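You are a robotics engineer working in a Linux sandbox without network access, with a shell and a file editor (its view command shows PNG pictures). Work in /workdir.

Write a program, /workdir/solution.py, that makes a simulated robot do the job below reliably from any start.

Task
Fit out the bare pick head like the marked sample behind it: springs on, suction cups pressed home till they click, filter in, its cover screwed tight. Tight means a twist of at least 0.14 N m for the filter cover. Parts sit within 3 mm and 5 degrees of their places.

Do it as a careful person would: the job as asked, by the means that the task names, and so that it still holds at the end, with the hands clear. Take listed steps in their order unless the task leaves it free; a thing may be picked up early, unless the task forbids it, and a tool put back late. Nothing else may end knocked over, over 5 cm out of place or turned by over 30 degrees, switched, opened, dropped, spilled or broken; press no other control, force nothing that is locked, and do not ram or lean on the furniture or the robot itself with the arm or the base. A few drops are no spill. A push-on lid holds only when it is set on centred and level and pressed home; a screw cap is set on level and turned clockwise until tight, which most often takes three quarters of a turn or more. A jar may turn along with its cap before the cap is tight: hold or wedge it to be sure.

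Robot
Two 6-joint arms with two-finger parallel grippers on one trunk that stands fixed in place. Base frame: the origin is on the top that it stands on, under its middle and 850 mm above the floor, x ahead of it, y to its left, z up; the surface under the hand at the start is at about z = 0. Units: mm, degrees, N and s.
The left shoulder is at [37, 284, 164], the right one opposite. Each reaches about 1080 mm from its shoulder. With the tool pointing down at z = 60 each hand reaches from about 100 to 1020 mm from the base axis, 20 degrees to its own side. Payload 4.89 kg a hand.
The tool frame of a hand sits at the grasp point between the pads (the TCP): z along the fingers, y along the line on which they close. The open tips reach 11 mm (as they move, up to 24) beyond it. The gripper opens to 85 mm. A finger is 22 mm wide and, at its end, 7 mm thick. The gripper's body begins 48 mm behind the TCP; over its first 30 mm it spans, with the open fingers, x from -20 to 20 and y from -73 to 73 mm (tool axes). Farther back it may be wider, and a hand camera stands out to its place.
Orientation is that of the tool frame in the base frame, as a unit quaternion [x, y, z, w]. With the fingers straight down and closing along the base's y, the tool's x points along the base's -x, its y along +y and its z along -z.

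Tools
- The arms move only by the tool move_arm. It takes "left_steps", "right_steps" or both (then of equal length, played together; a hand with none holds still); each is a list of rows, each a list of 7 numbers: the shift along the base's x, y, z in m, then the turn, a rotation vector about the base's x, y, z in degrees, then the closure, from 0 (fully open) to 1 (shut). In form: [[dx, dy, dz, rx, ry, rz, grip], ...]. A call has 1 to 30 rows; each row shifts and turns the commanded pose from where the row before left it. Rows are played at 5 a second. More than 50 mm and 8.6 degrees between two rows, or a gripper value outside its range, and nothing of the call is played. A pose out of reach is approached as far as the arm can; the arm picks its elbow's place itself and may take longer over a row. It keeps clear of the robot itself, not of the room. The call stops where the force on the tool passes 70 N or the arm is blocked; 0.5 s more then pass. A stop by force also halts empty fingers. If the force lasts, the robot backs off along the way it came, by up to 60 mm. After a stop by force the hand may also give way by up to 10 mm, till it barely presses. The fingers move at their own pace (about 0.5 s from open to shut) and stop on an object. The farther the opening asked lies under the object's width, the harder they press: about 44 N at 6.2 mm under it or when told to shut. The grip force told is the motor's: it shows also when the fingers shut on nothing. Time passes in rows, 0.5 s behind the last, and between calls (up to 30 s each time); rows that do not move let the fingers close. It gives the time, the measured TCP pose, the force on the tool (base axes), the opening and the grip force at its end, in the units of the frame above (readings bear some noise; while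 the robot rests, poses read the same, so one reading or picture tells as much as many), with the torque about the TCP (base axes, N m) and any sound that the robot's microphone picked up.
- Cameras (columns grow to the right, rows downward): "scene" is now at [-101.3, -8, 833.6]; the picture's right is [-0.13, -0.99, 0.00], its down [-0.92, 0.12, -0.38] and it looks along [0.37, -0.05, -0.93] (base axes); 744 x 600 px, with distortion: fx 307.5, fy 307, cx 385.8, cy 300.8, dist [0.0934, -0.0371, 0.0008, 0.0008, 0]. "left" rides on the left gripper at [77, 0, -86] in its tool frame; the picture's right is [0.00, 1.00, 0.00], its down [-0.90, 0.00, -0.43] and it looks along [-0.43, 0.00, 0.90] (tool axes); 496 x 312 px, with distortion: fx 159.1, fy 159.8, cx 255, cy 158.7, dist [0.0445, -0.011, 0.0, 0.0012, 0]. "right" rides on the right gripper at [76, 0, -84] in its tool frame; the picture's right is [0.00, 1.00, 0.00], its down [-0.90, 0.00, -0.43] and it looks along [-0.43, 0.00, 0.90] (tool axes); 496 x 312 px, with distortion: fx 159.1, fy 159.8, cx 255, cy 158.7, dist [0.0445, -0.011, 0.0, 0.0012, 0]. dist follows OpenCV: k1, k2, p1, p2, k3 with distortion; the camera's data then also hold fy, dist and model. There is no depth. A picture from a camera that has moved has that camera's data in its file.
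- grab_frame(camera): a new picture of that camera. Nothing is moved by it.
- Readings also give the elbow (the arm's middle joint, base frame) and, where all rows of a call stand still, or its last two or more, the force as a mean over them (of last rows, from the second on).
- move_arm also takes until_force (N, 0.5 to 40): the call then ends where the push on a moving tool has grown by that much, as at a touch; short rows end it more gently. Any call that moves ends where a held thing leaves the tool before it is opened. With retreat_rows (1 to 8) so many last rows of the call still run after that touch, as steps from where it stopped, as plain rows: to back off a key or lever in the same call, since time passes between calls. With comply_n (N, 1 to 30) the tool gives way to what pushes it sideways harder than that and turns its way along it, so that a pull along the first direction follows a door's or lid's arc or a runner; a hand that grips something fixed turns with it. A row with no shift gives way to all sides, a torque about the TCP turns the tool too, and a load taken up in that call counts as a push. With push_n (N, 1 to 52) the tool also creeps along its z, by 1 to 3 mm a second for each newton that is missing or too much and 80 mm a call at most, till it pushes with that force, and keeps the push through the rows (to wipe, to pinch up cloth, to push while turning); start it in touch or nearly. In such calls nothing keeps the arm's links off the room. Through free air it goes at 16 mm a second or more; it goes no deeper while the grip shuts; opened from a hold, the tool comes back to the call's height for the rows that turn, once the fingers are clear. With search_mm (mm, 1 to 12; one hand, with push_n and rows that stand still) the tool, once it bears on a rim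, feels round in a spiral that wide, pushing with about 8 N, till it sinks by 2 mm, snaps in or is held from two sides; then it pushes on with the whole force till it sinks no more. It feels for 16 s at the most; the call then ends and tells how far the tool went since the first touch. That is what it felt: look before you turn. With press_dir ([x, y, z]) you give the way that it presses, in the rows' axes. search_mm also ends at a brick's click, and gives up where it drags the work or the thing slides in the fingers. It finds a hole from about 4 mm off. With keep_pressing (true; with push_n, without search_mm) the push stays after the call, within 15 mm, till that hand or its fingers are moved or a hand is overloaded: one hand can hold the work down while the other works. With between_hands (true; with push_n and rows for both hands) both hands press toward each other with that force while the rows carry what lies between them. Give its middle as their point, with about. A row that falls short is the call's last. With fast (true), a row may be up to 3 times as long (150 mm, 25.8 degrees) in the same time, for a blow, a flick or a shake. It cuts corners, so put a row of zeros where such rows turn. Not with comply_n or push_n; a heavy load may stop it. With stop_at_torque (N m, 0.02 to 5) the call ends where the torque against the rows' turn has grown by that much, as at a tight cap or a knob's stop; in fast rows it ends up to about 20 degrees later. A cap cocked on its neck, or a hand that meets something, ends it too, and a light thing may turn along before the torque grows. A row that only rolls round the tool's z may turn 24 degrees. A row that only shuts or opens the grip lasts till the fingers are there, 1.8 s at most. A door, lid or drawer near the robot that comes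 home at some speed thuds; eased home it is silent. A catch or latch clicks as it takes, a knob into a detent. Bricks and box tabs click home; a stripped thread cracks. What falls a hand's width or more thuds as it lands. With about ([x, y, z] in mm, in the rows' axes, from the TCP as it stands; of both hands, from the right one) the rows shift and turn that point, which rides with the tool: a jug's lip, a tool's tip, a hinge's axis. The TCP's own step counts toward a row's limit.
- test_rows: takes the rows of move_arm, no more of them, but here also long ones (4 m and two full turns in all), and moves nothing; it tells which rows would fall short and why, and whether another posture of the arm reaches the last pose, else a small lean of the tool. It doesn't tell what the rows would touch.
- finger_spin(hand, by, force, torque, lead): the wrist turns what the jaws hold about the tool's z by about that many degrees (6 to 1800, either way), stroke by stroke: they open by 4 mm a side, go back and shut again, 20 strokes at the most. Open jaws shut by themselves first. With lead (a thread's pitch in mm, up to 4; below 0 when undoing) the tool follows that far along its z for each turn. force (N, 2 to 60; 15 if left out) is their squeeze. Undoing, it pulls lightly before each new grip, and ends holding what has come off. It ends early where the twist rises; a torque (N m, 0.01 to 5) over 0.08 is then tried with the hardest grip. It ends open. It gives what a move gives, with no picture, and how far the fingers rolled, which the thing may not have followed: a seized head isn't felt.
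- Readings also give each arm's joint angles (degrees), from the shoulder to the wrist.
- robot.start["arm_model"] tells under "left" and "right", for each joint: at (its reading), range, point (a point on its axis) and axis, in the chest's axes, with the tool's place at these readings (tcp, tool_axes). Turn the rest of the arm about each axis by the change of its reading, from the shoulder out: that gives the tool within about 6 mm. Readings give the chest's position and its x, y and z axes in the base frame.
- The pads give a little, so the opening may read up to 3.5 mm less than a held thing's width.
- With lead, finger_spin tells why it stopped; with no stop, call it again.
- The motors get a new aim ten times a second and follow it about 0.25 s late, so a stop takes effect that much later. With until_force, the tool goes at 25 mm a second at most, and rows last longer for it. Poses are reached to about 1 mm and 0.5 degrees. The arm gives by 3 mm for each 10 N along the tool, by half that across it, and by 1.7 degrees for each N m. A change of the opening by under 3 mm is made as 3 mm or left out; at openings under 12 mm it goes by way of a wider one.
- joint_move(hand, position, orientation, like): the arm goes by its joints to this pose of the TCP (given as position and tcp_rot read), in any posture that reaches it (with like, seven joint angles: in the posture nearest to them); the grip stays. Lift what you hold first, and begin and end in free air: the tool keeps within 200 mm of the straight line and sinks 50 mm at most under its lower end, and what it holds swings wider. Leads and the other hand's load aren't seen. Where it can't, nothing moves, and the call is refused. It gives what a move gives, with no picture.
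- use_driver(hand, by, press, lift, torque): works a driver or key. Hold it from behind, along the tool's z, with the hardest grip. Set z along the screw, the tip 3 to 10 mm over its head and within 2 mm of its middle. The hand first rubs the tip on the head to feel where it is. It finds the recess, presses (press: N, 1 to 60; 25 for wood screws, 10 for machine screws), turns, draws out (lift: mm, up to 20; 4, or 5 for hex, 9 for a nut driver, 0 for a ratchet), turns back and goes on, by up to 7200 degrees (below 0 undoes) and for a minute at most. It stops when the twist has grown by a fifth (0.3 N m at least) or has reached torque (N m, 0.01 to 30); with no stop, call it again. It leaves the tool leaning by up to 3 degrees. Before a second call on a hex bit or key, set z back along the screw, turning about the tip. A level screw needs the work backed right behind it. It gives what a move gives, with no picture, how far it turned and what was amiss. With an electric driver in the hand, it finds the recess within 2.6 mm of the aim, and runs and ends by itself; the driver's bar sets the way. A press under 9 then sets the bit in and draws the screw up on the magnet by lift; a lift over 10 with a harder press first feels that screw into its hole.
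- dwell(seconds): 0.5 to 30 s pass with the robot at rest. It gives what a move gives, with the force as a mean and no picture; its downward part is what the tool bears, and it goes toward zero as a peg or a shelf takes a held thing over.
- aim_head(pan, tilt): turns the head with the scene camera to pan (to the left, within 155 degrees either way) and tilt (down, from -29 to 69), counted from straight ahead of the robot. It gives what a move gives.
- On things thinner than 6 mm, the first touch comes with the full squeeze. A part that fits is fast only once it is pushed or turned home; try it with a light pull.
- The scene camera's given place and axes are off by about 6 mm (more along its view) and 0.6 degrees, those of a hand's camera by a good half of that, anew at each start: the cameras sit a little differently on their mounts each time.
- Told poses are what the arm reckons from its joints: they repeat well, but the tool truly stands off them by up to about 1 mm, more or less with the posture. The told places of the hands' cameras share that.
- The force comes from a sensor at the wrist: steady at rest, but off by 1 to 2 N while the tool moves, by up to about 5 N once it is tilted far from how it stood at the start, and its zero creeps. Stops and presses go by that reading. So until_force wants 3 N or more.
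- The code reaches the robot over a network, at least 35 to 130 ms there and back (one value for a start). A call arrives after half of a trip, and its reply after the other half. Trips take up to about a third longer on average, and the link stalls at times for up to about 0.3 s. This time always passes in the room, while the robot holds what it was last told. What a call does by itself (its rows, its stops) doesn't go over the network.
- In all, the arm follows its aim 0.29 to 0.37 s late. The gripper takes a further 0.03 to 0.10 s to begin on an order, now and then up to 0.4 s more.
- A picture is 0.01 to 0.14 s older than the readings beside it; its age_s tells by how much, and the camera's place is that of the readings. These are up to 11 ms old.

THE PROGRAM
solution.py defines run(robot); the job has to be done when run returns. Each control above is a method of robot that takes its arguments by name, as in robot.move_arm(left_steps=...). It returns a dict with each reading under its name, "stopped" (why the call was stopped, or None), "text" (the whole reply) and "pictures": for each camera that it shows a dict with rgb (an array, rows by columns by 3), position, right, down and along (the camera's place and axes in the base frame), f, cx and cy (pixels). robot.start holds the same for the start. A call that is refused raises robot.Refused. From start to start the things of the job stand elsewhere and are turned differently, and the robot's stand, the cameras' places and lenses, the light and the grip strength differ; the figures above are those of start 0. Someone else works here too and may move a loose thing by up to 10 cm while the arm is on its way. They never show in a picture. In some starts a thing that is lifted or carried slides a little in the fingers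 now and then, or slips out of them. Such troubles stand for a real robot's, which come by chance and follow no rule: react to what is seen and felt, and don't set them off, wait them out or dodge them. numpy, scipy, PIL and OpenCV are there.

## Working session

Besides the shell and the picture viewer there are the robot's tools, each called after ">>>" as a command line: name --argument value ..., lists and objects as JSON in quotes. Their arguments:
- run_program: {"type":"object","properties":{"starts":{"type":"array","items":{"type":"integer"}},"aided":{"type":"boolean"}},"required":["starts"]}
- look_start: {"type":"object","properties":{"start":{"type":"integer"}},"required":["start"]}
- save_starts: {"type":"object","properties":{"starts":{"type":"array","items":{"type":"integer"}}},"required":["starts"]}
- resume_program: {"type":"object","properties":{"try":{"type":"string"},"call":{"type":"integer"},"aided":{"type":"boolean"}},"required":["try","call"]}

Start 0 reads:
t: 0.0
left_position: [522.3, 206.1, 310.1]
left_tcp_rot: [0.0, 1.0, -0.001, 0.0]
left_contact_force: [0.0, 0.0, 0.0]
left_moment: [0.0, 0.0, 0.0]
left_grip_width: 85.2
left_finger_force: 0.1
left_joint angles: [9.5, 0.1, 0.0, 95.3, 95.4, 89.9, 9.6]
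left_elbow: [60.0, 413.2, 588.7]
right_position: [530.0, -183.2, 328.5]
right_tcp_rot: [0.0, 1.0, 0.001, 0.0]
right_contact_force: [0.0, 0.0, 0.0]
right_moment: [0.0, 0.0, 0.0]
right_grip_width: 85.2
right_finger_force: 0.1
right_joint angles: [12.0, 2.3, 0.0, 90.3, 92.7, 89.9, 12.0]
right_elbow: [75.0, -410.1, 589.1]
chest position: [-0.0, 0.1, 164.0]
chest axes: [[1.0, -0.0002, 0.0], [0.0002, 1.0, 0.0], [0.0, 0.0, 1.0]]
head pan, tilt: [-7.7, 67.9]
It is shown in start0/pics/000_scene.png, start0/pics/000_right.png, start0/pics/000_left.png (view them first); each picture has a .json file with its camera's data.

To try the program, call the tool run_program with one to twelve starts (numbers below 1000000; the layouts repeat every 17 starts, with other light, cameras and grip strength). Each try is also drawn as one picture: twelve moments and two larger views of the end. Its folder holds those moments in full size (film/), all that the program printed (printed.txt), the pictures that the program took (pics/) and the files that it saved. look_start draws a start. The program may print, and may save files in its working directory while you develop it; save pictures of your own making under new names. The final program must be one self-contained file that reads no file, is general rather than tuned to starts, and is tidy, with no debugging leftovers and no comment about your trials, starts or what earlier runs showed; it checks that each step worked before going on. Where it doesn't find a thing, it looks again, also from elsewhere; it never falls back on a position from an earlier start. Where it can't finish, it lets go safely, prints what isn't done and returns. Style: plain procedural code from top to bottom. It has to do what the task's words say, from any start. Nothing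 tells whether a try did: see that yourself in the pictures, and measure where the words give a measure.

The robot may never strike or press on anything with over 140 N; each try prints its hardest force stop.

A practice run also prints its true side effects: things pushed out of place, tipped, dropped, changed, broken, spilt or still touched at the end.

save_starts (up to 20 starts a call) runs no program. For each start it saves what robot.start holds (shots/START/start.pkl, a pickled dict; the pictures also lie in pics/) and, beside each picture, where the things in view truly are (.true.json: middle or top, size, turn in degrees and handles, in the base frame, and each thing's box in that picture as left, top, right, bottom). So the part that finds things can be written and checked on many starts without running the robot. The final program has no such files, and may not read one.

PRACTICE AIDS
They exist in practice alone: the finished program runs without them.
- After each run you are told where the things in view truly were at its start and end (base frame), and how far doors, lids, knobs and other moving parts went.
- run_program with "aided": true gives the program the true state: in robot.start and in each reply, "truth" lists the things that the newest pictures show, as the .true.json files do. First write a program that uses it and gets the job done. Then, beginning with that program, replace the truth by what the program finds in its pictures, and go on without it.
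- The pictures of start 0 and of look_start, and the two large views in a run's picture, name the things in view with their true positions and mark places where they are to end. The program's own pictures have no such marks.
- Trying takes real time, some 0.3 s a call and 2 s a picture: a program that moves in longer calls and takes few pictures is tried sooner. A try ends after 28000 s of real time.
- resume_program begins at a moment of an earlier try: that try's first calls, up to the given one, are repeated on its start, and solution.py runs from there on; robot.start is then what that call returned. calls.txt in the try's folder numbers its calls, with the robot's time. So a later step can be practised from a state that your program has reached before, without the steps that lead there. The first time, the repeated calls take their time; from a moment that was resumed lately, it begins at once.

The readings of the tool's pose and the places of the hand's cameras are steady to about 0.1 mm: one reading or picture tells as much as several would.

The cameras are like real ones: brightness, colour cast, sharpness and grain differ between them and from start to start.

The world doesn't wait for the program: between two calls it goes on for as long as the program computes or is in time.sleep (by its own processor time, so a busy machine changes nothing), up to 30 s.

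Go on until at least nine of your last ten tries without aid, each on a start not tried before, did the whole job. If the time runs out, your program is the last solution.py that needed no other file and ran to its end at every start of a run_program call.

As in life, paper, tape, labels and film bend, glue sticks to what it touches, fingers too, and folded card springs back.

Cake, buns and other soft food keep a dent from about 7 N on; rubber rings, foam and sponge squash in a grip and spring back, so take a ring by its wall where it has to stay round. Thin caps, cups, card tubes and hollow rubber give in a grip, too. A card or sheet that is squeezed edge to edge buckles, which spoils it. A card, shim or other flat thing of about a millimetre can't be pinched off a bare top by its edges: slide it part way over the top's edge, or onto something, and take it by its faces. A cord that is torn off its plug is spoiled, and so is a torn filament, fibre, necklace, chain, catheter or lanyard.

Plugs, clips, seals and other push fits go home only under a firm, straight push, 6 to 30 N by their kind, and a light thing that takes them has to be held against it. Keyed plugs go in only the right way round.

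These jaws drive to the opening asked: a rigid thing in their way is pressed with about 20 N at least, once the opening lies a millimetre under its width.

```bash
cd /workdir; ls -laR . | head -50; cat start0/pics/*.json; nproc; free -g; python3 -c "import cv2, numpy, scipy; print(cv2.__version__, numpy.__version__, scipy.__version__)"
```

```text
.:
total 16
drwxr-xr-x  4 agent agent 4096 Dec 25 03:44 .
drwxr-xr-x 22 root  root  4096 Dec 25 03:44 ..
drwxr-xr-x  2 agent agent 4096 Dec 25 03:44 pics
drwxr-xr-x  3 agent agent 4096 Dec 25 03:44 start0

./pics:
total 8
drwxr-xr-x 2 agent agent 4096 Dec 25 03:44 .
drwxr-xr-x 4 agent agent 4096 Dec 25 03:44 ..

./start0:
total 12
drwxr-xr-x 3 agent agent 4096 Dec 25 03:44 .
drwxr-xr-x 4 agent agent 4096 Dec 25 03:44 ..
drwxr-xr-x 2 agent agent 4096 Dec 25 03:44 pics

./start0/pics:
total 1176
drwxr-xr-x 2 agent agent   4096 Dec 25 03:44 .
drwxr-xr-x 3 agent agent   4096 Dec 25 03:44 ..
-rw-r--r-- 1 agent agent    266 Jan  1  1970 000_left.json
-rw-r--r-- 1 agent agent 261531 Jan  1  1970 000_left.png
-rw-r--r-- 1 agent agent    266 Jan  1  1970 000_right.json
-rw-r--r-- 1 agent agent 224309 Jan  1  1970 000_right.png
-rw-r--r-- 1 agent agent    272 Jan  1  1970 000_scene.json
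-rw-r--r-- 1 agent agent 692512 Jan  1  1970 000_scene.png
{"position": [445.3, 206.3, 396.0], "right": [-0.0006, 1.0, -0.001], "down": [0.9027, 0.001, 0.4304], "along": [0.4304, -0.0007, -0.9027], "f": 159.1, "cx": 255.0, "cy": 158.7, "fy": 159.8, "dist": [0.0445, -0.011, 0.0, 0.0012, 0], "model": "radial", "age_s": 0.024}{"position": [453.4, -183.4, 413.1], "right": [0.0008, 1.0, 0.0015], "down": [0.9026, -0.0014, 0.4305], "along": [0.4305, 0.001, -0.9026], "f": 159.1, "cx": 255.0, "cy": 158.7, "fy": 159.8, "dist": [0.0445, -0.011, 0.0, 0.0012, 0], "model": "radial", "age_s": 0.026}{"position": [-101.3, -8.0, 833.6], "right": [-0.1349, -0.9909, 0.0], "down": [-0.9182, 0.125, -0.376], "along": [0.3725, -0.0507, -0.9266], "f": 307.5, "cx": 385.8, "cy": 300.8, "fy": 307.0, "dist": [0.0934, -0.0371, 0.0008, 0.0008, 0], "model": "radial", "age_s": 0.023}2
               total        used        free      shared  buff/cache   available
Mem:               3           0           3           0           0           3
Swap:              0           0           0
4.12.0 2.3.5 1.16.1
```

View /workdir/start0/pics/000_scene.png

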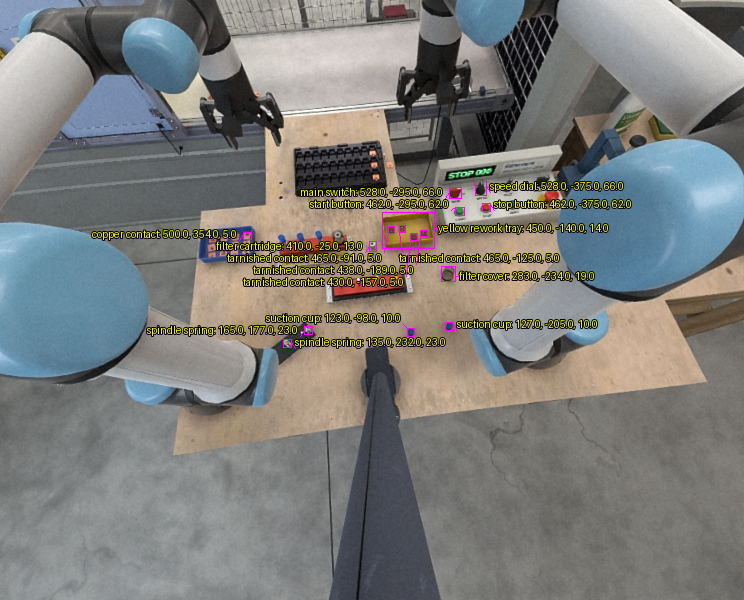

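View /workdir/start0/pics/000_right.png

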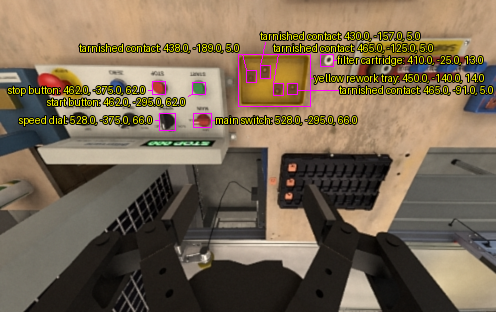

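View /workdir/start0/pics/000_left.png

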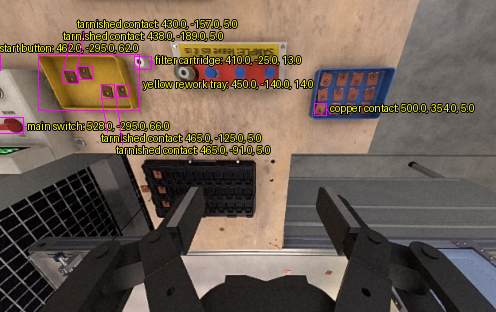

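>>> save_starts --starts '[0,1,2,3,4,5,6,7,8,9,10,11,12,13,14,15,16]'

```text
shots/0: start.pkl, pics/000_scene.true.json, pics/000_right.true.json, pics/000_left.true.json
shots/1: start.pkl, pics/000_scene.true.json, pics/000_right.true.json, pics/000_left.true.json
shots/2: start.pkl, pics/000_scene.true.json, pics/000_right.true.json, pics/000_left.true.json
shots/3: start.pkl, pics/000_scene.true.json, pics/000_right.true.json, pics/000_left.true.json
shots/4: start.pkl, pics/000_scene.true.json, pics/000_right.true.json, pics/000_left.true.json
shots/5: start.pkl, pics/000_scene.true.json, pics/000_right.true.json, pics/000_left.true.json
shots/6: start.pkl, pics/000_scene.true.json, pics/000_right.true.json, pics/000_left.true.json
shots/7: start.pkl, pics/000_scene.true.json, pics/000_right.true.json, pics/000_left.true.json
shots/8: start.pkl, pics/000_scene.true.json, pics/000_right.true.json, pics/000_left.true.json
shots/9: start.pkl, pics/000_scene.true.json, pics/000_right.true.json, pics/000_left.true.json
shots/10: start.pkl, pics/000_scene.true.json, pics/000_right.true.json, pics/000_left.true.json
shots/11: start.pkl, pics/000_scene.true.json, pics/000_right.true.json, pics/000_left.true.json
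shots/12: start.pkl, pics/000_scene.true.json, pics/000_right.true.json, pics/000_left.true.json
shots/13: start.pkl, pics/000_scene.true.json, pics/000_right.true.json, pics/000_left.true.json
shots/14: start.pkl, pics/000_scene.true.json, pics/000_right.true.json, pics/000_left.true.json
shots/15: start.pkl, pics/000_scene.true.json, pics/000_right.true.json, pics/000_left.true.json
shots/16: start.pkl, pics/000_scene.true.json, pics/000_right.true.json, pics/000_left.true.json
```

```bash
cd /workdir; ls shots/0/pics; cat shots/0/pics/000_scene.true.json; echo; python3 -c "
import pickle
d=pickle.load(open('shots/0/start.pkl','rb'))
for k,v in d.items():
    if k=='pictures':
        for c,p in v.items(): print(c,{a:(b if a!='rgb' else b.shape) for a,b in p.items()})
    else: print(k,repr(v))
"
```

```text
000_left.json
000_left.png
000_left.true.json
000_right.json
000_right.png
000_right.true.json
000_scene.json
000_scene.png
000_scene.true.json
{"time_s": 0.0, "things": [{"name": "spindle spring", "centre": [135.0, 232.0, 23.0], "size": [14.0, 13.0, 30.0], "yaw": -55.0, "tilt": 0, "foot_top_z": [8.0, 38.0], "box": [283, 339, 291, 347]}, {"name": "spindle spring", "centre": [165.0, 177.0, 23.0], "size": [14.0, 13.0, 30.0], "yaw": 103.0, "tilt": 0, "foot_top_z": [8.0, 38.0], "box": [304, 326, 312, 334]}, {"name": "filter cartridge", "centre": [410.0, -25.0, 13.0], "size": [18.0, 17.0, 26.0], "yaw": -93.0, "tilt": 0, "foot_top_z": [0.0, 26.0], "box": [369, 241, 376, 251]}, {"name": "suction cup", "centre": [123.0, -98.0, 10.0], "size": [18.0, 18.0, 21.0], "yaw": 52.0, "tilt": 0, "foot_top_z": [0.0, 21.0], "box": [407, 328, 414, 336]}, {"name": "suction cup", "centre": [127.0, -205.0, 10.0], "size": [18.0, 18.0, 21.0], "yaw": -121.0, "tilt": 0, "foot_top_z": [0.0, 21.0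], "box": [445, 322, 453, 330]}, {"name": "filter cover", "centre": [283.0, -234.0, 19.0], "size": [33.0, 33.0, 38.0], "yaw": -87.0, "tilt": 0, "foot_top_z": [0.0, 39.0], "box": [441, 266, 455, 281]}, {"name": "main switch", "centre": [528.0, -295.0, 66.0], "handles": [[528.0, -295.0, 73.0]], "moves": "turns", "axis": [0.0, 0.0, -1.0], "pivot": [528.0, -295.0, 55.0], "now": 90.0, "shut_open": [0.0, 90.0], "box": [449, 187, 461, 198]}, {"name": "start button", "centre": [462.0, -295.0, 62.0], "handles": [[462.0, -295.0, 69.0]], "moves": "slides", "axis": [0.0, 0.0, -1.0], "now": -0.0, "shut_open": [0.0, 4.0], "box": [455, 207, 464, 215]}, {"name": "speed dial", "centre": [528.0, -375.0, 66.0], "handles": [[528.0, -375.0, 73.0]], "moves": "turns", "axis": [0.0, 0.0, -1.0], "pivot": [528.0, -375.0, 55.0], "now": 0.0, "shut_open": [-60.0, 60.0], "box": [475, 181, 486, 195]}, {"name": "yellow rework tray", "centre": [450.0, -140.0, 14.0], "size": [150.0, 100.0, 28.0], "yaw": -90.0, "tilt": 0, "foot_top_z": [0.0, 28.0], "box": [382, 212, 434, 248]}, {"name": "tarnished contact", "centre": [465.0, -125.0, 5.0], "size": [21.0, 24.0, 2.0], "yaw": 80.0, "tilt": 0, "foot_top_z": [4.0, 7.0], "box": [399, 225, 405, 232]}, {"name": "stop button", "centre": [462.0, -375.0, 62.0], "handles": [[462.0, -375.0, 69.0]], "moves": "slides", "axis": [0.0, 0.0, -1.0], "now": -0.0, "shut_open": [0.0, 4.0], "box": [482, 203, 490, 211]}, {"name": "tarnished contact", "centre": [438.0, -189.0, 5.0], "size": [21.0, 24.0, 2.0], "yaw": 86.0, "tilt": 0, "foot_top_z": [4.0, 7.0], "box": [420, 230, 427, 236]}, {"name": "copper contact", "centre": [500.0, 354.0, 5.0], "size": [21.0, 24.0, 2.0], "yaw": 81.0, "tilt": 0, "foot_top_z": [4.0, 7.0], "box": [243, 232, 251, 239]}, {"name": "tarnished contact", "centre":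 [430.0, -157.0, 5.0], "size": [21.0, 24.0, 2.0], "yaw": -90.0, "tilt": 0, "foot_top_z": [4.0, 7.0], "box": [410, 233, 417, 240]}, {"name": "tarnished contact", "centre": [465.0, -91.0, 5.0], "size": [21.0, 24.0, 2.0], "yaw": -95.0, "tilt": 0, "foot_top_z": [4.0, 7.0], "box": [388, 226, 394, 233]}]}
stopped None
text 't: 0.0\nleft_position: [522.3, 206.1, 310.1]\nleft_tcp_rot: [0.0, 1.0, -0.001, 0.0]\nleft_contact_force: [0.0, 0.0, 0.0]\nleft_moment: [0.0, 0.0, 0.0]\nleft_grip_width: 85.2\nleft_finger_force: 0.1\nleft_joint angles: [9.5, 0.1, 0.0, 95.3, 95.4, 89.9, 9.6]\nleft_elbow: [60.0, 413.2, 588.7]\nright_position: [530.0, -183.2, 328.5]\nright_tcp_rot: [0.0, 1.0, 0.001, 0.0]\nright_contact_force: [0.0, 0.0, 0.0]\nright_moment: [0.0, 0.0, 0.0]\nright_grip_width: 85.2\nright_finger_force: 0.1\nright_joint angles: [12.0, 2.3, 0.0, 90.3, 92.7, 89.9, 12.0]\nright_elbow: [75.0, -410.1, 589.1]\nchest position: [-0.0, 0.1, 164.0]\nchest axes: [[1.0, -0.0002, 0.0], [0.0002, 1.0, 0.0], [0.0, 0.0, 1.0]]\nhead pan, tilt: [-7.7, 67.9]'
t 0.0
left_position [522.3, 206.1, 310.1]
left_tcp_rot [0.0, 1.0, -0.001, 0.0]
left_contact_force [0.0, 0.0, 0.0]
left_moment [0.0, 0.0, 0.0]
left_grip_width 85.2
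left_finger_force 0.1
left_joint angles [9.5, 0.1, 0.0, 95.3, 95.4, 89.9, 9.6]
left_elbow [60.0, 413.2, 588.7]
right_position [530.0, -183.2, 328.5]
right_tcp_rot [0.0, 1.0, 0.001, 0.0]
right_contact_force [0.0, 0.0, 0.0]
right_moment [0.0, 0.0, 0.0]
right_grip_width 85.2
right_finger_force 0.1
right_joint angles [12.0, 2.3, 0.0, 90.3, 92.7, 89.9, 12.0]
right_elbow [75.0, -410.1, 589.1]
chest position [-0.0, 0.1, 164.0]
chest axes [[1.0, -0.0002, 0.0], [0.0002, 1.0, 0.0], [0.0, 0.0, 1.0]]
head pan, tilt [-7.7, 67.9]
scene {'position': array([-101.3,   -8. ,  833.6]), 'right': array([-0.1349, -0.9909,  0.    ]), 'down': array([-0.9182,  0.125 , -0.376 ]), 'along': array([ 0.3725, -0.0507, -0.9266]), 'f': 307.5, 'cx': 385.8, 'cy': 300.8, 'fy': 307.0, 'dist': array([ 0.0934, -0.0371,  0.0008,  0.0008,  0.    ]), 'model': 'radial', 'age_s': 0.023, 'rgb': (600, 744, 3)}
right {'position': array([ 453.4, -183.4,  413.1]), 'right': array([8.0e-04, 1.0e+00, 1.5e-03]), 'down': array([ 0.9026, -0.0014,  0.4305]), 'along': array([ 0.4305,  0.001 , -0.9026]), 'f': 159.1, 'cx': 255.0, 'cy': 158.7, 'fy': 159.8, 'dist': array([ 0.0445, -0.011 ,  0.    ,  0.0012,  0.    ]), 'model': 'radial', 'age_s': 0.026, 'rgb': (312, 496, 3)}
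left {'position': array([445.3, 206.3, 396. ]), 'right': array([-6.e-04,  1.e+00, -1.e-03]), 'down': array([0.9027, 0.001 , 0.4304]), 'along': array([ 4.304e-01, -7.000e-04, -9.027e-01]), 'f': 159.1, 'cx': 255.0, 'cy': 158.7, 'fy': 159.8, 'dist': array([ 0.0445, -0.011 ,  0.    ,  0.0012,  0.    ]), 'model': 'radial', 'age_s': 0.024, 'rgb': (312, 496, 3)}
arm_model {'left': {'at': [9.52, 0.11, 0.0, 95.29, 95.43, 89.94, 9.58], 'range': [[-170.0, 170.0], [-95.0, 112.0], [0.0, 0.0], [2.0, 164.0], [-66.0, 273.0], [-170.0, 170.0], [-175.0, 175.0]], 'point': [[60.0, 420.0, 0.0], [37.2, 283.9, 0.0], [37.2, 283.9, 0.0], [59.7, 413.0, 425.0], [444.5, 348.4, 388.1], [423.5, 223.1, 388.1], [522.2, 206.5, 288.2]], 'axis': [[0.0, 0.0, -1.0], [0.1654, 0.9862, 0.0], [0.0, 0.0, 0.0], [0.1654, 0.9862, 0.0], [-0.1654, -0.9862, 0.0], [0.9862, -0.1654, 0.0004], [-0.0003, 0.0011, 1.0]], 'slides': [False, False, False, False, False, False, False], 'tcp': [522.2, 206.3, 146.1], 'tool_axes': [[-1.0, -0.001, -0.0003], [-0.001, 1.0, -0.0011], [0.0003, -0.0011, -1.0]]}, 'right': {'at': [11.96, 2.32, 0.0, 90.35, 92.71, 89.92, 12.0], 'range': [[-170.0, 170.0], [-95.0, 112.0], [0.0, 0.0], [2.0, 164.0], [-66.0, 273.0], [-170.0, 170.0], [-175.0, 175.0]], 'point': [[60.0, -420.0, 0.0], [31.4, -285.0, 0.0], [31.4, -285.0, 0.0], [75.4, -409.6, 424.7], [458.5, -328.4, 406.4], [432.1, -204.2, 406.4], [530.0, -183.3, 306.5]], 'axis': [[0.0, 0.0, 1.0], [-0.2073, 0.9783, 0.0], [0.0, 0.0, 0.0], [-0.2073, 0.9783, 0.0], [0.2073, -0.9783, 0.0], [-0.9783, -0.2073, -0.0007], [0.0004, 0.0015, -1.0]], 'slides': [False, False, False, False, False, False, False], 'tcp': [530.1, -183.1, 164.4], 'tool_axes': [[-1.0, 0.0006, -0.0004], [0.0006, 1.0, 0.0015], [0.0004, 0.0015, -1.0]]}}
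```

View /workdir/shots/0/pics/000_scene.png

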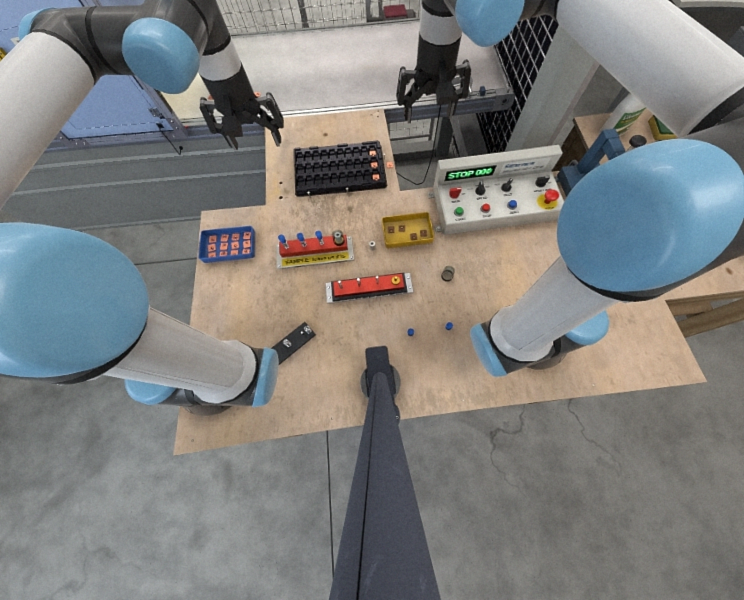

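```bash
cd /workdir; mkdir -p view; cat > zoom.py <<'EOF'
import sys, cv2
src, x0, y0, x1, y1, s, out = sys.argv[1], *map(int, sys.argv[2:7]), sys.argv[7]
im = cv2.imread(src)[y0:y1, x0:x1]
cv2.imwrite(out, cv2.resize(im, None, fx=s, fy=s, interpolation=cv2.INTER_CUBIC))
EOF
python3 zoom.py shots/0/pics/000_scene.png 240 200 500 380 5 view/a.png
python3 - <<'EOF'
import json, pickle, cv2, numpy as np
ims=[]
for s in range(17):
    seen={}
    for c in ['scene','left','right']:
        for t in json.load(open(f'shots/{s}/pics/000_{c}.true.json'))['things']:
            if any(k in t['name'] for k in ['contact','button','switch','dial','rework']): continue
            seen[(t['name'],tuple(t['centre']))]=t
    d=pickle.load(open(f'shots/{s}/start.pkl','rb'))
    print(s, d['left_position'], d['right_position'], d['head pan, tilt'], d['pictures']['scene']['position'], d['pictures']['scene']['rgb'].shape, d['pictures']['left']['rgb'].shape, d['pictures']['left']['f'], d['left_elbow'], d['chest position'])
    for k in sorted(seen): print('   ',k, seen[k].get('size'), seen[k].get('tilt'), seen[k].get('foot_top_z'))
    im=cv2.imread(f'shots/{s}/pics/000_scene.png')[170:410,180:560]
    im=im.copy(); cv2.putText(im,str(s),(5,20),0,0.7,(0,0,255),2)
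    ims.append(im)
ims.append(ims[0]*0)
for k in range(3):
    g=np.vstack([np.hstack(ims[6*k+2*r:6*k+2*r+2]) for r in range(3)])
    cv2.imwrite(f'view/grid{k}.png', cv2.resize(g,None,fx=2,fy=2,interpolation=cv2.INTER_CUBIC))
EOF
```

```text
0 [522.3, 206.1, 310.1] [530.0, -183.2, 328.5] [-7.7, 67.9] [-101.3   -8.   833.6] (600, 744, 3) (312, 496, 3) 159.1 [60.0, 413.2, 588.7] [-0.0, 0.1, 164.0]
    ('filter cartridge', (410.0, -25.0, 13.0)) [18.0, 17.0, 26.0] 0 [0.0, 26.0]
    ('filter cover', (283.0, -234.0, 19.0)) [33.0, 33.0, 38.0] 0 [0.0, 39.0]
    ('spindle spring', (135.0, 232.0, 23.0)) [14.0, 13.0, 30.0] 0 [8.0, 38.0]
    ('spindle spring', (165.0, 177.0, 23.0)) [14.0, 13.0, 30.0] 0 [8.0, 38.0]
    ('suction cup', (123.0, -98.0, 10.0)) [18.0, 18.0, 21.0] 0 [0.0, 21.0]
    ('suction cup', (127.0, -205.0, 10.0)) [18.0, 18.0, 21.0] 0 [0.0, 21.0]
1 [500.2, 383.2, 343.1] [555.9, -75.3, 330.2] [18.8, 65.4] [-100.6   20.2  836.3] (600, 744, 3) (312, 496, 3) 159.1 [-7.8, 397.0, 582.9] [-0.0, 0.1, 164.2]
    ('filter cartridge', (116.0, 220.0, 13.0)) [18.0, 17.0, 26.0] 0 [0.0, 26.0]
    ('filter cover', (353.0, -81.0, 19.0)) [33.0, 33.0, 38.0] 0 [0.0, 39.0]
    ('spindle spring', (249.0, 404.0, 15.0)) [14.0, 13.0, 30.0] 0 [0.0, 30.0]
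    ('spindle spring', (293.0, 241.0, 23.0)) [14.0, 13.0, 30.0] 0 [8.0, 38.0]
    ('spindle spring', (300.0, 289.0, 23.0)) [14.0, 13.0, 30.0] 0 [8.0, 38.0]
    ('suction cup', (176.0, -160.0, 10.0)) [18.0, 18.0, 21.0] 0 [0.0, 21.0]
    ('suction cup', (237.0, -124.0, 10.0)) [18.0, 18.0, 21.0] 0 [0.0, 21.0]
    ('suction cup', (318.0, -220.0, 10.0)) [18.0, 18.0, 21.0] 0 [0.0, 21.0]
2 [548.7, 116.7, 268.2] [555.6, -249.3, 255.0] [1.3, 68.1] [-101.     1.3  833.4] (600, 744, 3) (312, 496, 3) 159.1 [128.0, 389.9, 583.0] [0.0, -0.1, 163.9]
    ('filter cartridge', (341.0, -47.0, 13.0)) [18.0, 17.0, 26.0] 0 [0.0, 26.0]
    ('filter cover', (334.0, -191.0, 19.0)) [33.0, 33.0, 38.0] 0 [0.0, 39.0]
    ('spindle spring', (123.0, 49.0, 15.0)) [14.0, 13.0, 30.0] 0 [0.0, 30.0]
    ('spindle spring', (202.0, 248.0, 23.0)) [14.0, 13.0, 30.0] 0 [8.0, 38.0]
    ('spindle spring', (204.0, 169.0, 23.0)) [14.0, 13.0, 30.0] 0 [8.0, 38.0]
    ('suction cup', (120.0, -193.0, 10.0)) [18.0, 18.0, 21.0] 0 [0.0, 21.0]
    ('suction cup', (149.0, -114.0, 10.0)) [18.0, 18.0, 21.0] 0 [0.0, 21.0]
    ('suction cup', (196.0, -287.0, 10.0)) [18.0, 18.0, 21.0] 0 [0.0, 21.0]
3 [329.6, 773.5, 292.9] [388.8, -1.9, 356.2] [13.2, 66.3] [-100.3   14.1  835.3] (600, 744, 3) (312, 496, 3) 159.1 [45.0, 356.0, 584.0] [0.0, -0.1, 164.0]
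    ('bare pick head', (275.0, 50.0, 37.0)) [200.0, 44.0, 62.0] 0 [6.0, 68.0]
    ('filter cartridge', (361.0, 389.0, 13.0)) [18.0, 17.0, 26.0] 0 [0.0, 26.0]
    ('filter cover', (352.0, -179.0, 19.0)) [33.0, 33.0, 38.0] 0 [0.0, 39.0]
    ('spindle spring', (135.0, 195.0, 23.0)) [14.0, 13.0, 30.0] 0 [8.0, 38.0]
    ('spindle spring', (146.0, 291.0, 23.0)) [14.0, 13.0, 30.0] 0 [8.0, 38.0]
    ('spindle spring', (257.0, 447.0, 15.0)) [14.0, 13.0, 30.0] 0 [0.0, 30.0]
    ('suction cup', (115.0, -43.0, 10.0)) [18.0, 18.0, 21.0] 0 [0.0, 21.0]
    ('suction cup', (221.0, -132.0, 10.0)) [18.0, 18.0, 21.0] 0 [0.0, 21.0]
    ('suction cup', (301.0, -121.0, 10.0)) [18.0, 18.0, 21.0] 0 [0.0, 21.0]
4 [620.6, 357.6, 297.5] [515.1, -223.7, 352.5] [9.2, 68.8] [-102.7    9.3  832.7] (600, 744, 3) (312, 496, 3) 159.1 [119.1, 421.0, 585.0] [-0.2, -0.0, 163.9]
    ('filter cartridge', (314.0, 189.0, 13.0)) [18.0, 17.0, 26.0] 0 [0.0, 26.0]
    ('filter cover', (271.0, -189.0, 19.0)) [33.0, 33.0, 38.0] 0 [0.0, 39.0]
    ('spindle spring', (203.0, 177.0, 23.0)) [14.0, 13.0, 30.0] 0 [8.0, 38.0]
    ('spindle spring', (217.0, 204.0, 23.0)) [14.0, 13.0, 30.0] 0 [8.0, 38.0]
    ('spindle spring', (239.0, 260.0, 23.0)) [14.0, 13.0, 30.0] 0 [8.0, 38.0]
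    ('suction cup', (186.0, -106.0, 10.0)) [18.0, 18.0, 21.0] 0 [0.0, 21.0]
    ('suction cup', (199.0, -247.0, 10.0)) [18.0, 18.0, 21.0] 0 [0.0, 21.0]
    ('suction cup', (236.0, -235.0, 10.0)) [18.0, 18.0, 21.0] 0 [0.0, 21.0]
5 [523.2, 202.9, 344.2] [590.9, -197.7, 272.1] [-1.2, 63.5] [-94.9  -1.3 838.4] (600, 744, 3) (312, 496, 3) 159.1 [59.9, 413.0, 589.1] [0.1, 0.1, 163.9]
    ('filter cartridge', (150.0, 7.0, 13.0)) [18.0, 17.0, 26.0] 0 [0.0, 26.0]
    ('filter cover', (186.0, -121.0, 19.0)) [33.0, 33.0, 38.0] 0 [0.0, 39.0]
    ('spindle spring', (233.0, 150.0, 15.0)) [14.0, 13.0, 30.0] 0 [0.0, 30.0]
    ('spindle spring', (309.0, 227.0, 23.0)) [14.0, 13.0, 30.0] 0 [8.0, 38.0]
    ('spindle spring', (331.0, 257.0, 23.0)) [14.0, 13.0, 30.0] 0 [8.0, 38.0]
    ('suction cup', (207.0, -198.0, 10.0)) [18.0, 18.0, 21.0] 0 [0.0, 21.0]
    ('suction cup', (262.0, -163.0, 10.0)) [18.0, 18.0, 21.0] 0 [0.0, 21.0]
    ('suction cup', (279.0, -241.0, 10.0)) [18.0, 18.0, 21.0] 0 [0.0, 21.0]
6 [592.2, 469.9, 301.9] [555.7, -77.1, 280.3] [7.5, 70.3] [-104.7    7.3  831.2] (600, 744, 3) (312, 496, 3) 159.1 [89.0, 422.8, 588.0] [0.2, 0.0, 164.1]
    ('filter cartridge', (311.0, 3.0, 13.0)) [18.0, 17.0, 26.0] 0 [0.0, 26.0]
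    ('filter cover', (264.0, -214.0, 19.0)) [33.0, 33.0, 38.0] 0 [0.0, 39.0]
    ('spindle spring', (138.0, 228.0, 23.0)) [14.0, 13.0, 30.0] 0 [8.0, 38.0]
    ('spindle spring', (172.0, 211.0, 23.0)) [14.0, 13.0, 30.0] 0 [8.0, 38.0]
    ('suction cup', (103.0, -154.0, 10.0)) [18.0, 18.0, 21.0] 0 [0.0, 21.0]
    ('suction cup', (138.0, 3.0, 10.0)) [18.0, 18.0, 21.0] 0 [0.0, 21.0]
    ('suction cup', (197.0, -271.0, 10.0)) [18.0, 18.0, 21.0] 0 [0.0, 21.0]
7 [541.9, 255.1, 346.3] [542.2, -143.4, 312.4] [7.1, 69.6] [-103.5    7.1  831.9] (600, 744, 3) (312, 496, 3) 159.1 [59.2, 413.1, 589.0] [-0.0, 0.2, 163.9]
    ('filter cartridge', (183.0, 227.0, 13.0)) [18.0, 17.0, 26.0] 0 [0.0, 26.0]
    ('filter cover', (332.0, -207.0, 19.0)) [33.0, 33.0, 38.0] 0 [0.0, 39.0]
    ('spindle spring', (253.0, 354.0, 15.0)) [14.0, 13.0, 30.0] 0 [0.0, 30.0]
    ('spindle spring', (295.0, 236.0, 23.0)) [14.0, 13.0, 30.0] 0 [8.0, 38.0]
    ('spindle spring', (316.0, 151.0, 7.0)) [14.0, 13.0, 30.0] 90 [-3.0, 16.0]
    ('suction cup', (89.0, -263.0, 10.0)) [18.0, 18.0, 21.0] 0 [0.0, 21.0]
    ('suction cup', (159.0, -126.0, 10.0)) [18.0, 18.0, 21.0] 0 [0.0, 21.0]
    ('suction cup', (259.0, -260.0, 10.0)) [18.0, 18.0, 21.0] 0 [0.0, 21.0]
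8 [539.1, 155.3, 300.7] [506.5, -240.8, 348.3] [6.3, 70.1] [-104.2    6.1  831.4] (600, 744, 3) (312, 496, 3) 159.1 [98.1, 403.0, 587.1] [0.1, 0.0, 164.1]
    ('filter cartridge', (266.0, 317.0, 13.0)) [18.0, 17.0, 26.0] 0 [0.0, 26.0]
    ('filter cover', (166.0, -189.0, 19.0)) [33.0, 33.0, 38.0] 0 [0.0, 39.0]
    ('spindle spring', (179.0, 153.0, 23.0)) [14.0, 13.0, 30.0] 0 [8.0, 38.0]
    ('spindle spring', (184.0, 101.0, 23.0)) [14.0, 13.0, 30.0] 0 [8.0, 38.0]
    ('spindle spring', (192.0, 263.0, 15.0)) [14.0, 13.0, 30.0] 0 [0.0, 30.0]
    ('suction cup', (97.0, -180.0, 10.0)) [18.0, 18.0, 21.0] 0 [0.0, 21.0]
    ('suction cup', (240.0, -239.0, 10.0)) [18.0, 18.0, 21.0] 0 [0.0, 21.0]
    ('suction cup', (306.0, -218.0, 10.0)) [18.0, 18.0, 21.0] 0 [0.0, 21.0]
9 [448.1, 467.7, 292.8] [475.0, -2.5, 337.0] [2.5, 68.1] [-101.1    2.6  833.4] (600, 744, 3) (312, 496, 3) 159.1 [-46.0, 358.1, 571.1] [-0.1, 0.1, 164.0]
    ('blue parts tray', (470.0, 455.0, 14.0)) [150.0, 100.0, 28.0] 0 [0.0, 28.0]
    ('filter cartridge', (154.0, 132.0, 13.0)) [18.0, 17.0, 26.0] 0 [0.0, 26.0]
    ('filter cover', (283.0, -167.0, 19.0)) [33.0, 33.0, 38.0] 0 [0.0, 39.0]
    ('spindle spring', (299.0, 248.0, 23.0)) [14.0, 13.0, 30.0] 0 [8.0, 38.0]
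    ('spindle spring', (303.0, 339.0, 23.0)) [14.0, 13.0, 30.0] 0 [8.0, 38.0]
    ('spindle spring', (311.0, 292.0, 23.0)) [14.0, 13.0, 30.0] 0 [8.0, 38.0]
    ('suction cup', (179.0, -7.0, 10.0)) [18.0, 18.0, 21.0] 0 [0.0, 21.0]
    ('suction cup', (190.0, -115.0, 10.0)) [18.0, 18.0, 21.0] 0 [0.0, 21.0]
    ('suction cup', (191.0, -197.0, 10.0)) [18.0, 18.0, 21.0] 0 [0.0, 21.0]
10 [546.1, 247.9, 335.5] [596.3, -289.8, 293.6] [-3.5, 68.8] [-102.    -3.6  832.7] (600, 744, 3) (312, 496, 3) 159.1 [66.1, 413.0, 589.0] [0.0, -0.0, 163.9]
    ('filter cartridge', (51.0, 109.0, 13.0)) [18.0, 17.0, 26.0] 0 [0.0, 26.0]
    ('filter cover', (352.0, -147.0, 19.0)) [33.0, 33.0, 38.0] 0 [0.0, 39.0]
    ('spindle spring', (203.0, 246.0, 15.0)) [14.0, 13.0, 30.0] 0 [0.0, 30.0]
    ('spindle spring', (289.0, 224.0, 23.0)) [14.0, 13.0, 30.0] 0 [8.0, 38.0]
    ('spindle spring', (290.0, 269.0, 23.0)) [14.0, 13.0, 30.0] 0 [8.0, 38.0]
    ('suction cup', (91.0, -106.0, 10.0)) [18.0, 18.0, 21.0] 0 [0.0, 21.0]
    ('suction cup', (271.0, -241.0, 10.0)) [18.0, 18.0, 21.0] 0 [0.0, 21.0]
    ('suction cup', (348.0, -201.0, 10.0)) [18.0, 18.0, 21.0] 0 [0.0, 21.0]
11 [313.6, 786.2, 261.0] [388.8, 4.2, 357.0] [15.5, 69.2] [-104.6   15.4  832.3] (600, 744, 3) (312, 496, 3) 159.1 [48.8, 362.0, 585.0] [-0.0, 0.2, 163.9]
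    ('bare pick head', (275.0, 100.0, 37.0)) [200.0, 44.0, 62.0] 0 [6.0, 68.0]
    ('filter cartridge', (83.0, 265.0, 13.0)) [18.0, 17.0, 26.0] 0 [0.0, 26.0]
    ('filter cover', (292.0, -114.0, 19.0)) [33.0, 33.0, 38.0] 0 [0.0, 39.0]
    ('spindle spring', (239.0, 421.0, 7.0)) [14.0, 13.0, 30.0] 90 [-2.0, 15.0]
    ('spindle spring', (271.0, 335.0, 23.0)) [14.0, 13.0, 30.0] 0 [8.0, 38.0]
    ('spindle spring', (294.0, 296.0, 23.0)) [14.0, 13.0, 30.0] 0 [8.0, 38.0]
    ('suction cup', (93.0, -142.0, 10.0)) [18.0, 18.0, 21.0] 0 [0.0, 21.0]
    ('suction cup', (197.0, 33.0, 10.0)) [18.0, 18.0, 21.0] 0 [0.0, 21.0]
    ('suction cup', (334.0, -179.0, 10.0)) [18.0, 18.0, 21.0] 0 [0.0, 21.0]
12 [514.5, 611.8, 283.6] [475.0, 15.9, 269.9] [44.0, 68.8] [-118.3   40.4  832.7] (600, 744, 3) (312, 496, 3) 159.1 [54.9, 407.1, 589.0] [0.1, -0.1, 164.2]
    ('filter cartridge', (123.0, 685.0, 13.0)) [18.0, 17.0, 26.0] 0 [0.0, 26.0]
    ('filter cover', (362.0, 45.0, 19.0)) [33.0, 33.0, 38.0] 0 [0.0, 39.0]
    ('spindle spring', (277.0, 654.0, 15.0)) [14.0, 13.0, 30.0] 0 [0.0, 30.0]
    ('spindle spring', (338.0, 392.0, 15.0)) [14.0, 13.0, 30.0] 0 [0.0, 30.0]
    ('suction cup', (110.0, 4.0, 10.0)) [18.0, 18.0, 21.0] 0 [0.0, 21.0]
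    ('suction cup', (355.0, 229.0, 10.0)) [18.0, 18.0, 21.0] 0 [0.0, 21.0]
    ('suction cup', (364.0, 120.0, 10.0)) [18.0, 18.0, 21.0] 0 [0.0, 21.0]
13 [611.6, 514.8, 342.7] [558.0, -52.8, 295.3] [-8.3, 66.8] [-99.8  -8.7 834.8] (600, 744, 3) (312, 496, 3) 159.1 [109.9, 434.0, 586.0] [0.0, -0.0, 164.0]
    ('filter cartridge', (243.0, 254.0, 13.0)) [18.0, 17.0, 26.0] 0 [0.0, 26.0]
    ('filter cover', (340.0, -44.0, 19.0)) [33.0, 33.0, 38.0] 0 [0.0, 39.0]
    ('spindle spring', (83.0, 246.0, 23.0)) [14.0, 13.0, 30.0] 0 [8.0, 38.0]
    ('spindle spring', (121.0, 222.0, 23.0)) [14.0, 13.0, 30.0] 0 [8.0, 38.0]
    ('spindle spring', (149.0, 157.0, 23.0)) [14.0, 13.0, 30.0] 0 [8.0, 38.0]
    ('suction cup', (99.0, -58.0, 10.0)) [18.0, 18.0, 21.0] 0 [0.0, 21.0]
    ('suction cup', (128.0, -220.0, 10.0)) [18.0, 18.0, 21.0] 0 [0.0, 21.0]
    ('suction cup', (151.0, -6.0, 10.0)) [18.0, 18.0, 21.0] 0 [0.0, 21.0]
14 [528.4, 188.4, 264.7] [516.5, -219.2, 337.7] [0.4, 68.8] [-1.020e+02  4.000e-01  8.327e+02] (600, 744, 3) (312, 496, 3) 159.1 [80.0, 409.0, 588.0] [0.0, -0.0, 163.9]
    ('filter cartridge', (193.0, 44.0, 13.0)) [18.0, 17.0, 26.0] 0 [0.0, 26.0]
    ('filter cover', (304.0, -260.0, 19.0)) [33.0, 33.0, 38.0] 0 [0.0, 39.0]
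    ('spindle spring', (148.0, 232.0, 23.0)) [14.0, 13.0, 30.0] 0 [8.0, 38.0]
    ('spindle spring', (166.0, 90.0, 15.0)) [14.0, 13.0, 30.0] 0 [0.0, 30.0]
    ('spindle spring', (172.0, 270.0, 23.0)) [14.0, 13.0, 30.0] 0 [8.0, 38.0]
    ('suction cup', (125.0, -192.0, 10.0)) [18.0, 18.0, 21.0] 0 [0.0, 21.0]
    ('suction cup', (135.0, -126.0, 10.0)) [18.0, 18.0, 21.0] 0 [0.0, 21.0]
    ('suction cup', (248.0, -331.0, 10.0)) [18.0, 18.0, 21.0] 0 [0.0, 21.0]
15 [532.2, 176.8, 351.6] [606.2, -297.2, 308.6] [6.1, 62.3] [-93.8   7.1 839.7] (600, 744, 3) (312, 496, 3) 159.1 [79.8, 408.0, 588.2] [0.3, 0.0, 164.1]
    ('filter cartridge', (113.0, 80.0, 13.0)) [18.0, 17.0, 26.0] 0 [0.0, 26.0]
    ('filter cover', (178.0, -101.0, 19.0)) [33.0, 33.0, 38.0] 0 [0.0, 39.0]
    ('spindle spring', (202.0, 300.0, 23.0)) [14.0, 13.0, 30.0] 0 [8.0, 38.0]
    ('spindle spring', (214.0, 257.0, 23.0)) [14.0, 13.0, 30.0] 0 [8.0, 38.0]
    ('spindle spring', (248.0, 197.0, 23.0)) [14.0, 13.0, 30.0] 0 [8.0, 38.0]
    ('suction cup', (161.0, -201.0, 10.0)) [18.0, 18.0, 21.0] 0 [0.0, 21.0]
    ('suction cup', (276.0, -282.0, 10.0)) [18.0, 18.0, 21.0] 0 [0.0, 21.0]
    ('suction cup', (332.0, -337.0, 10.0)) [18.0, 18.0, 21.0] 0 [0.0, 21.0]
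16 [613.0, 266.4, 275.4] [506.3, -243.1, 281.4] [-2.6, 70.7] [-104.8   -2.5  830.8] (600, 744, 3) (312, 496, 3) 159.1 [131.1, 411.1, 582.9] [-0.0, 0.1, 164.1]
    ('filter cover', (287.0, -243.0, 19.0)) [33.0, 33.0, 38.0] 0 [0.0, 39.0]
    ('spindle spring', (189.0, 198.0, 23.0)) [14.0, 13.0, 30.0] 0 [8.0, 38.0]
    ('spindle spring', (208.0, 145.0, 7.0)) [14.0, 13.0, 30.0] 90 [-2.0, 15.0]
    ('spindle spring', (306.0, 283.0, 15.0)) [14.0, 13.0, 30.0] 0 [0.0, 30.0]
    ('suction cup', (162.0, -79.0, 10.0)) [18.0, 18.0, 21.0] 0 [0.0, 21.0]
    ('suction cup', (211.0, -335.0, 10.0)) [18.0, 18.0, 21.0] 0 [0.0, 21.0]
    ('suction cup', (253.0, -189.0, 10.0)) [18.0, 18.0, 21.0] 0 [0.0, 21.0]
```

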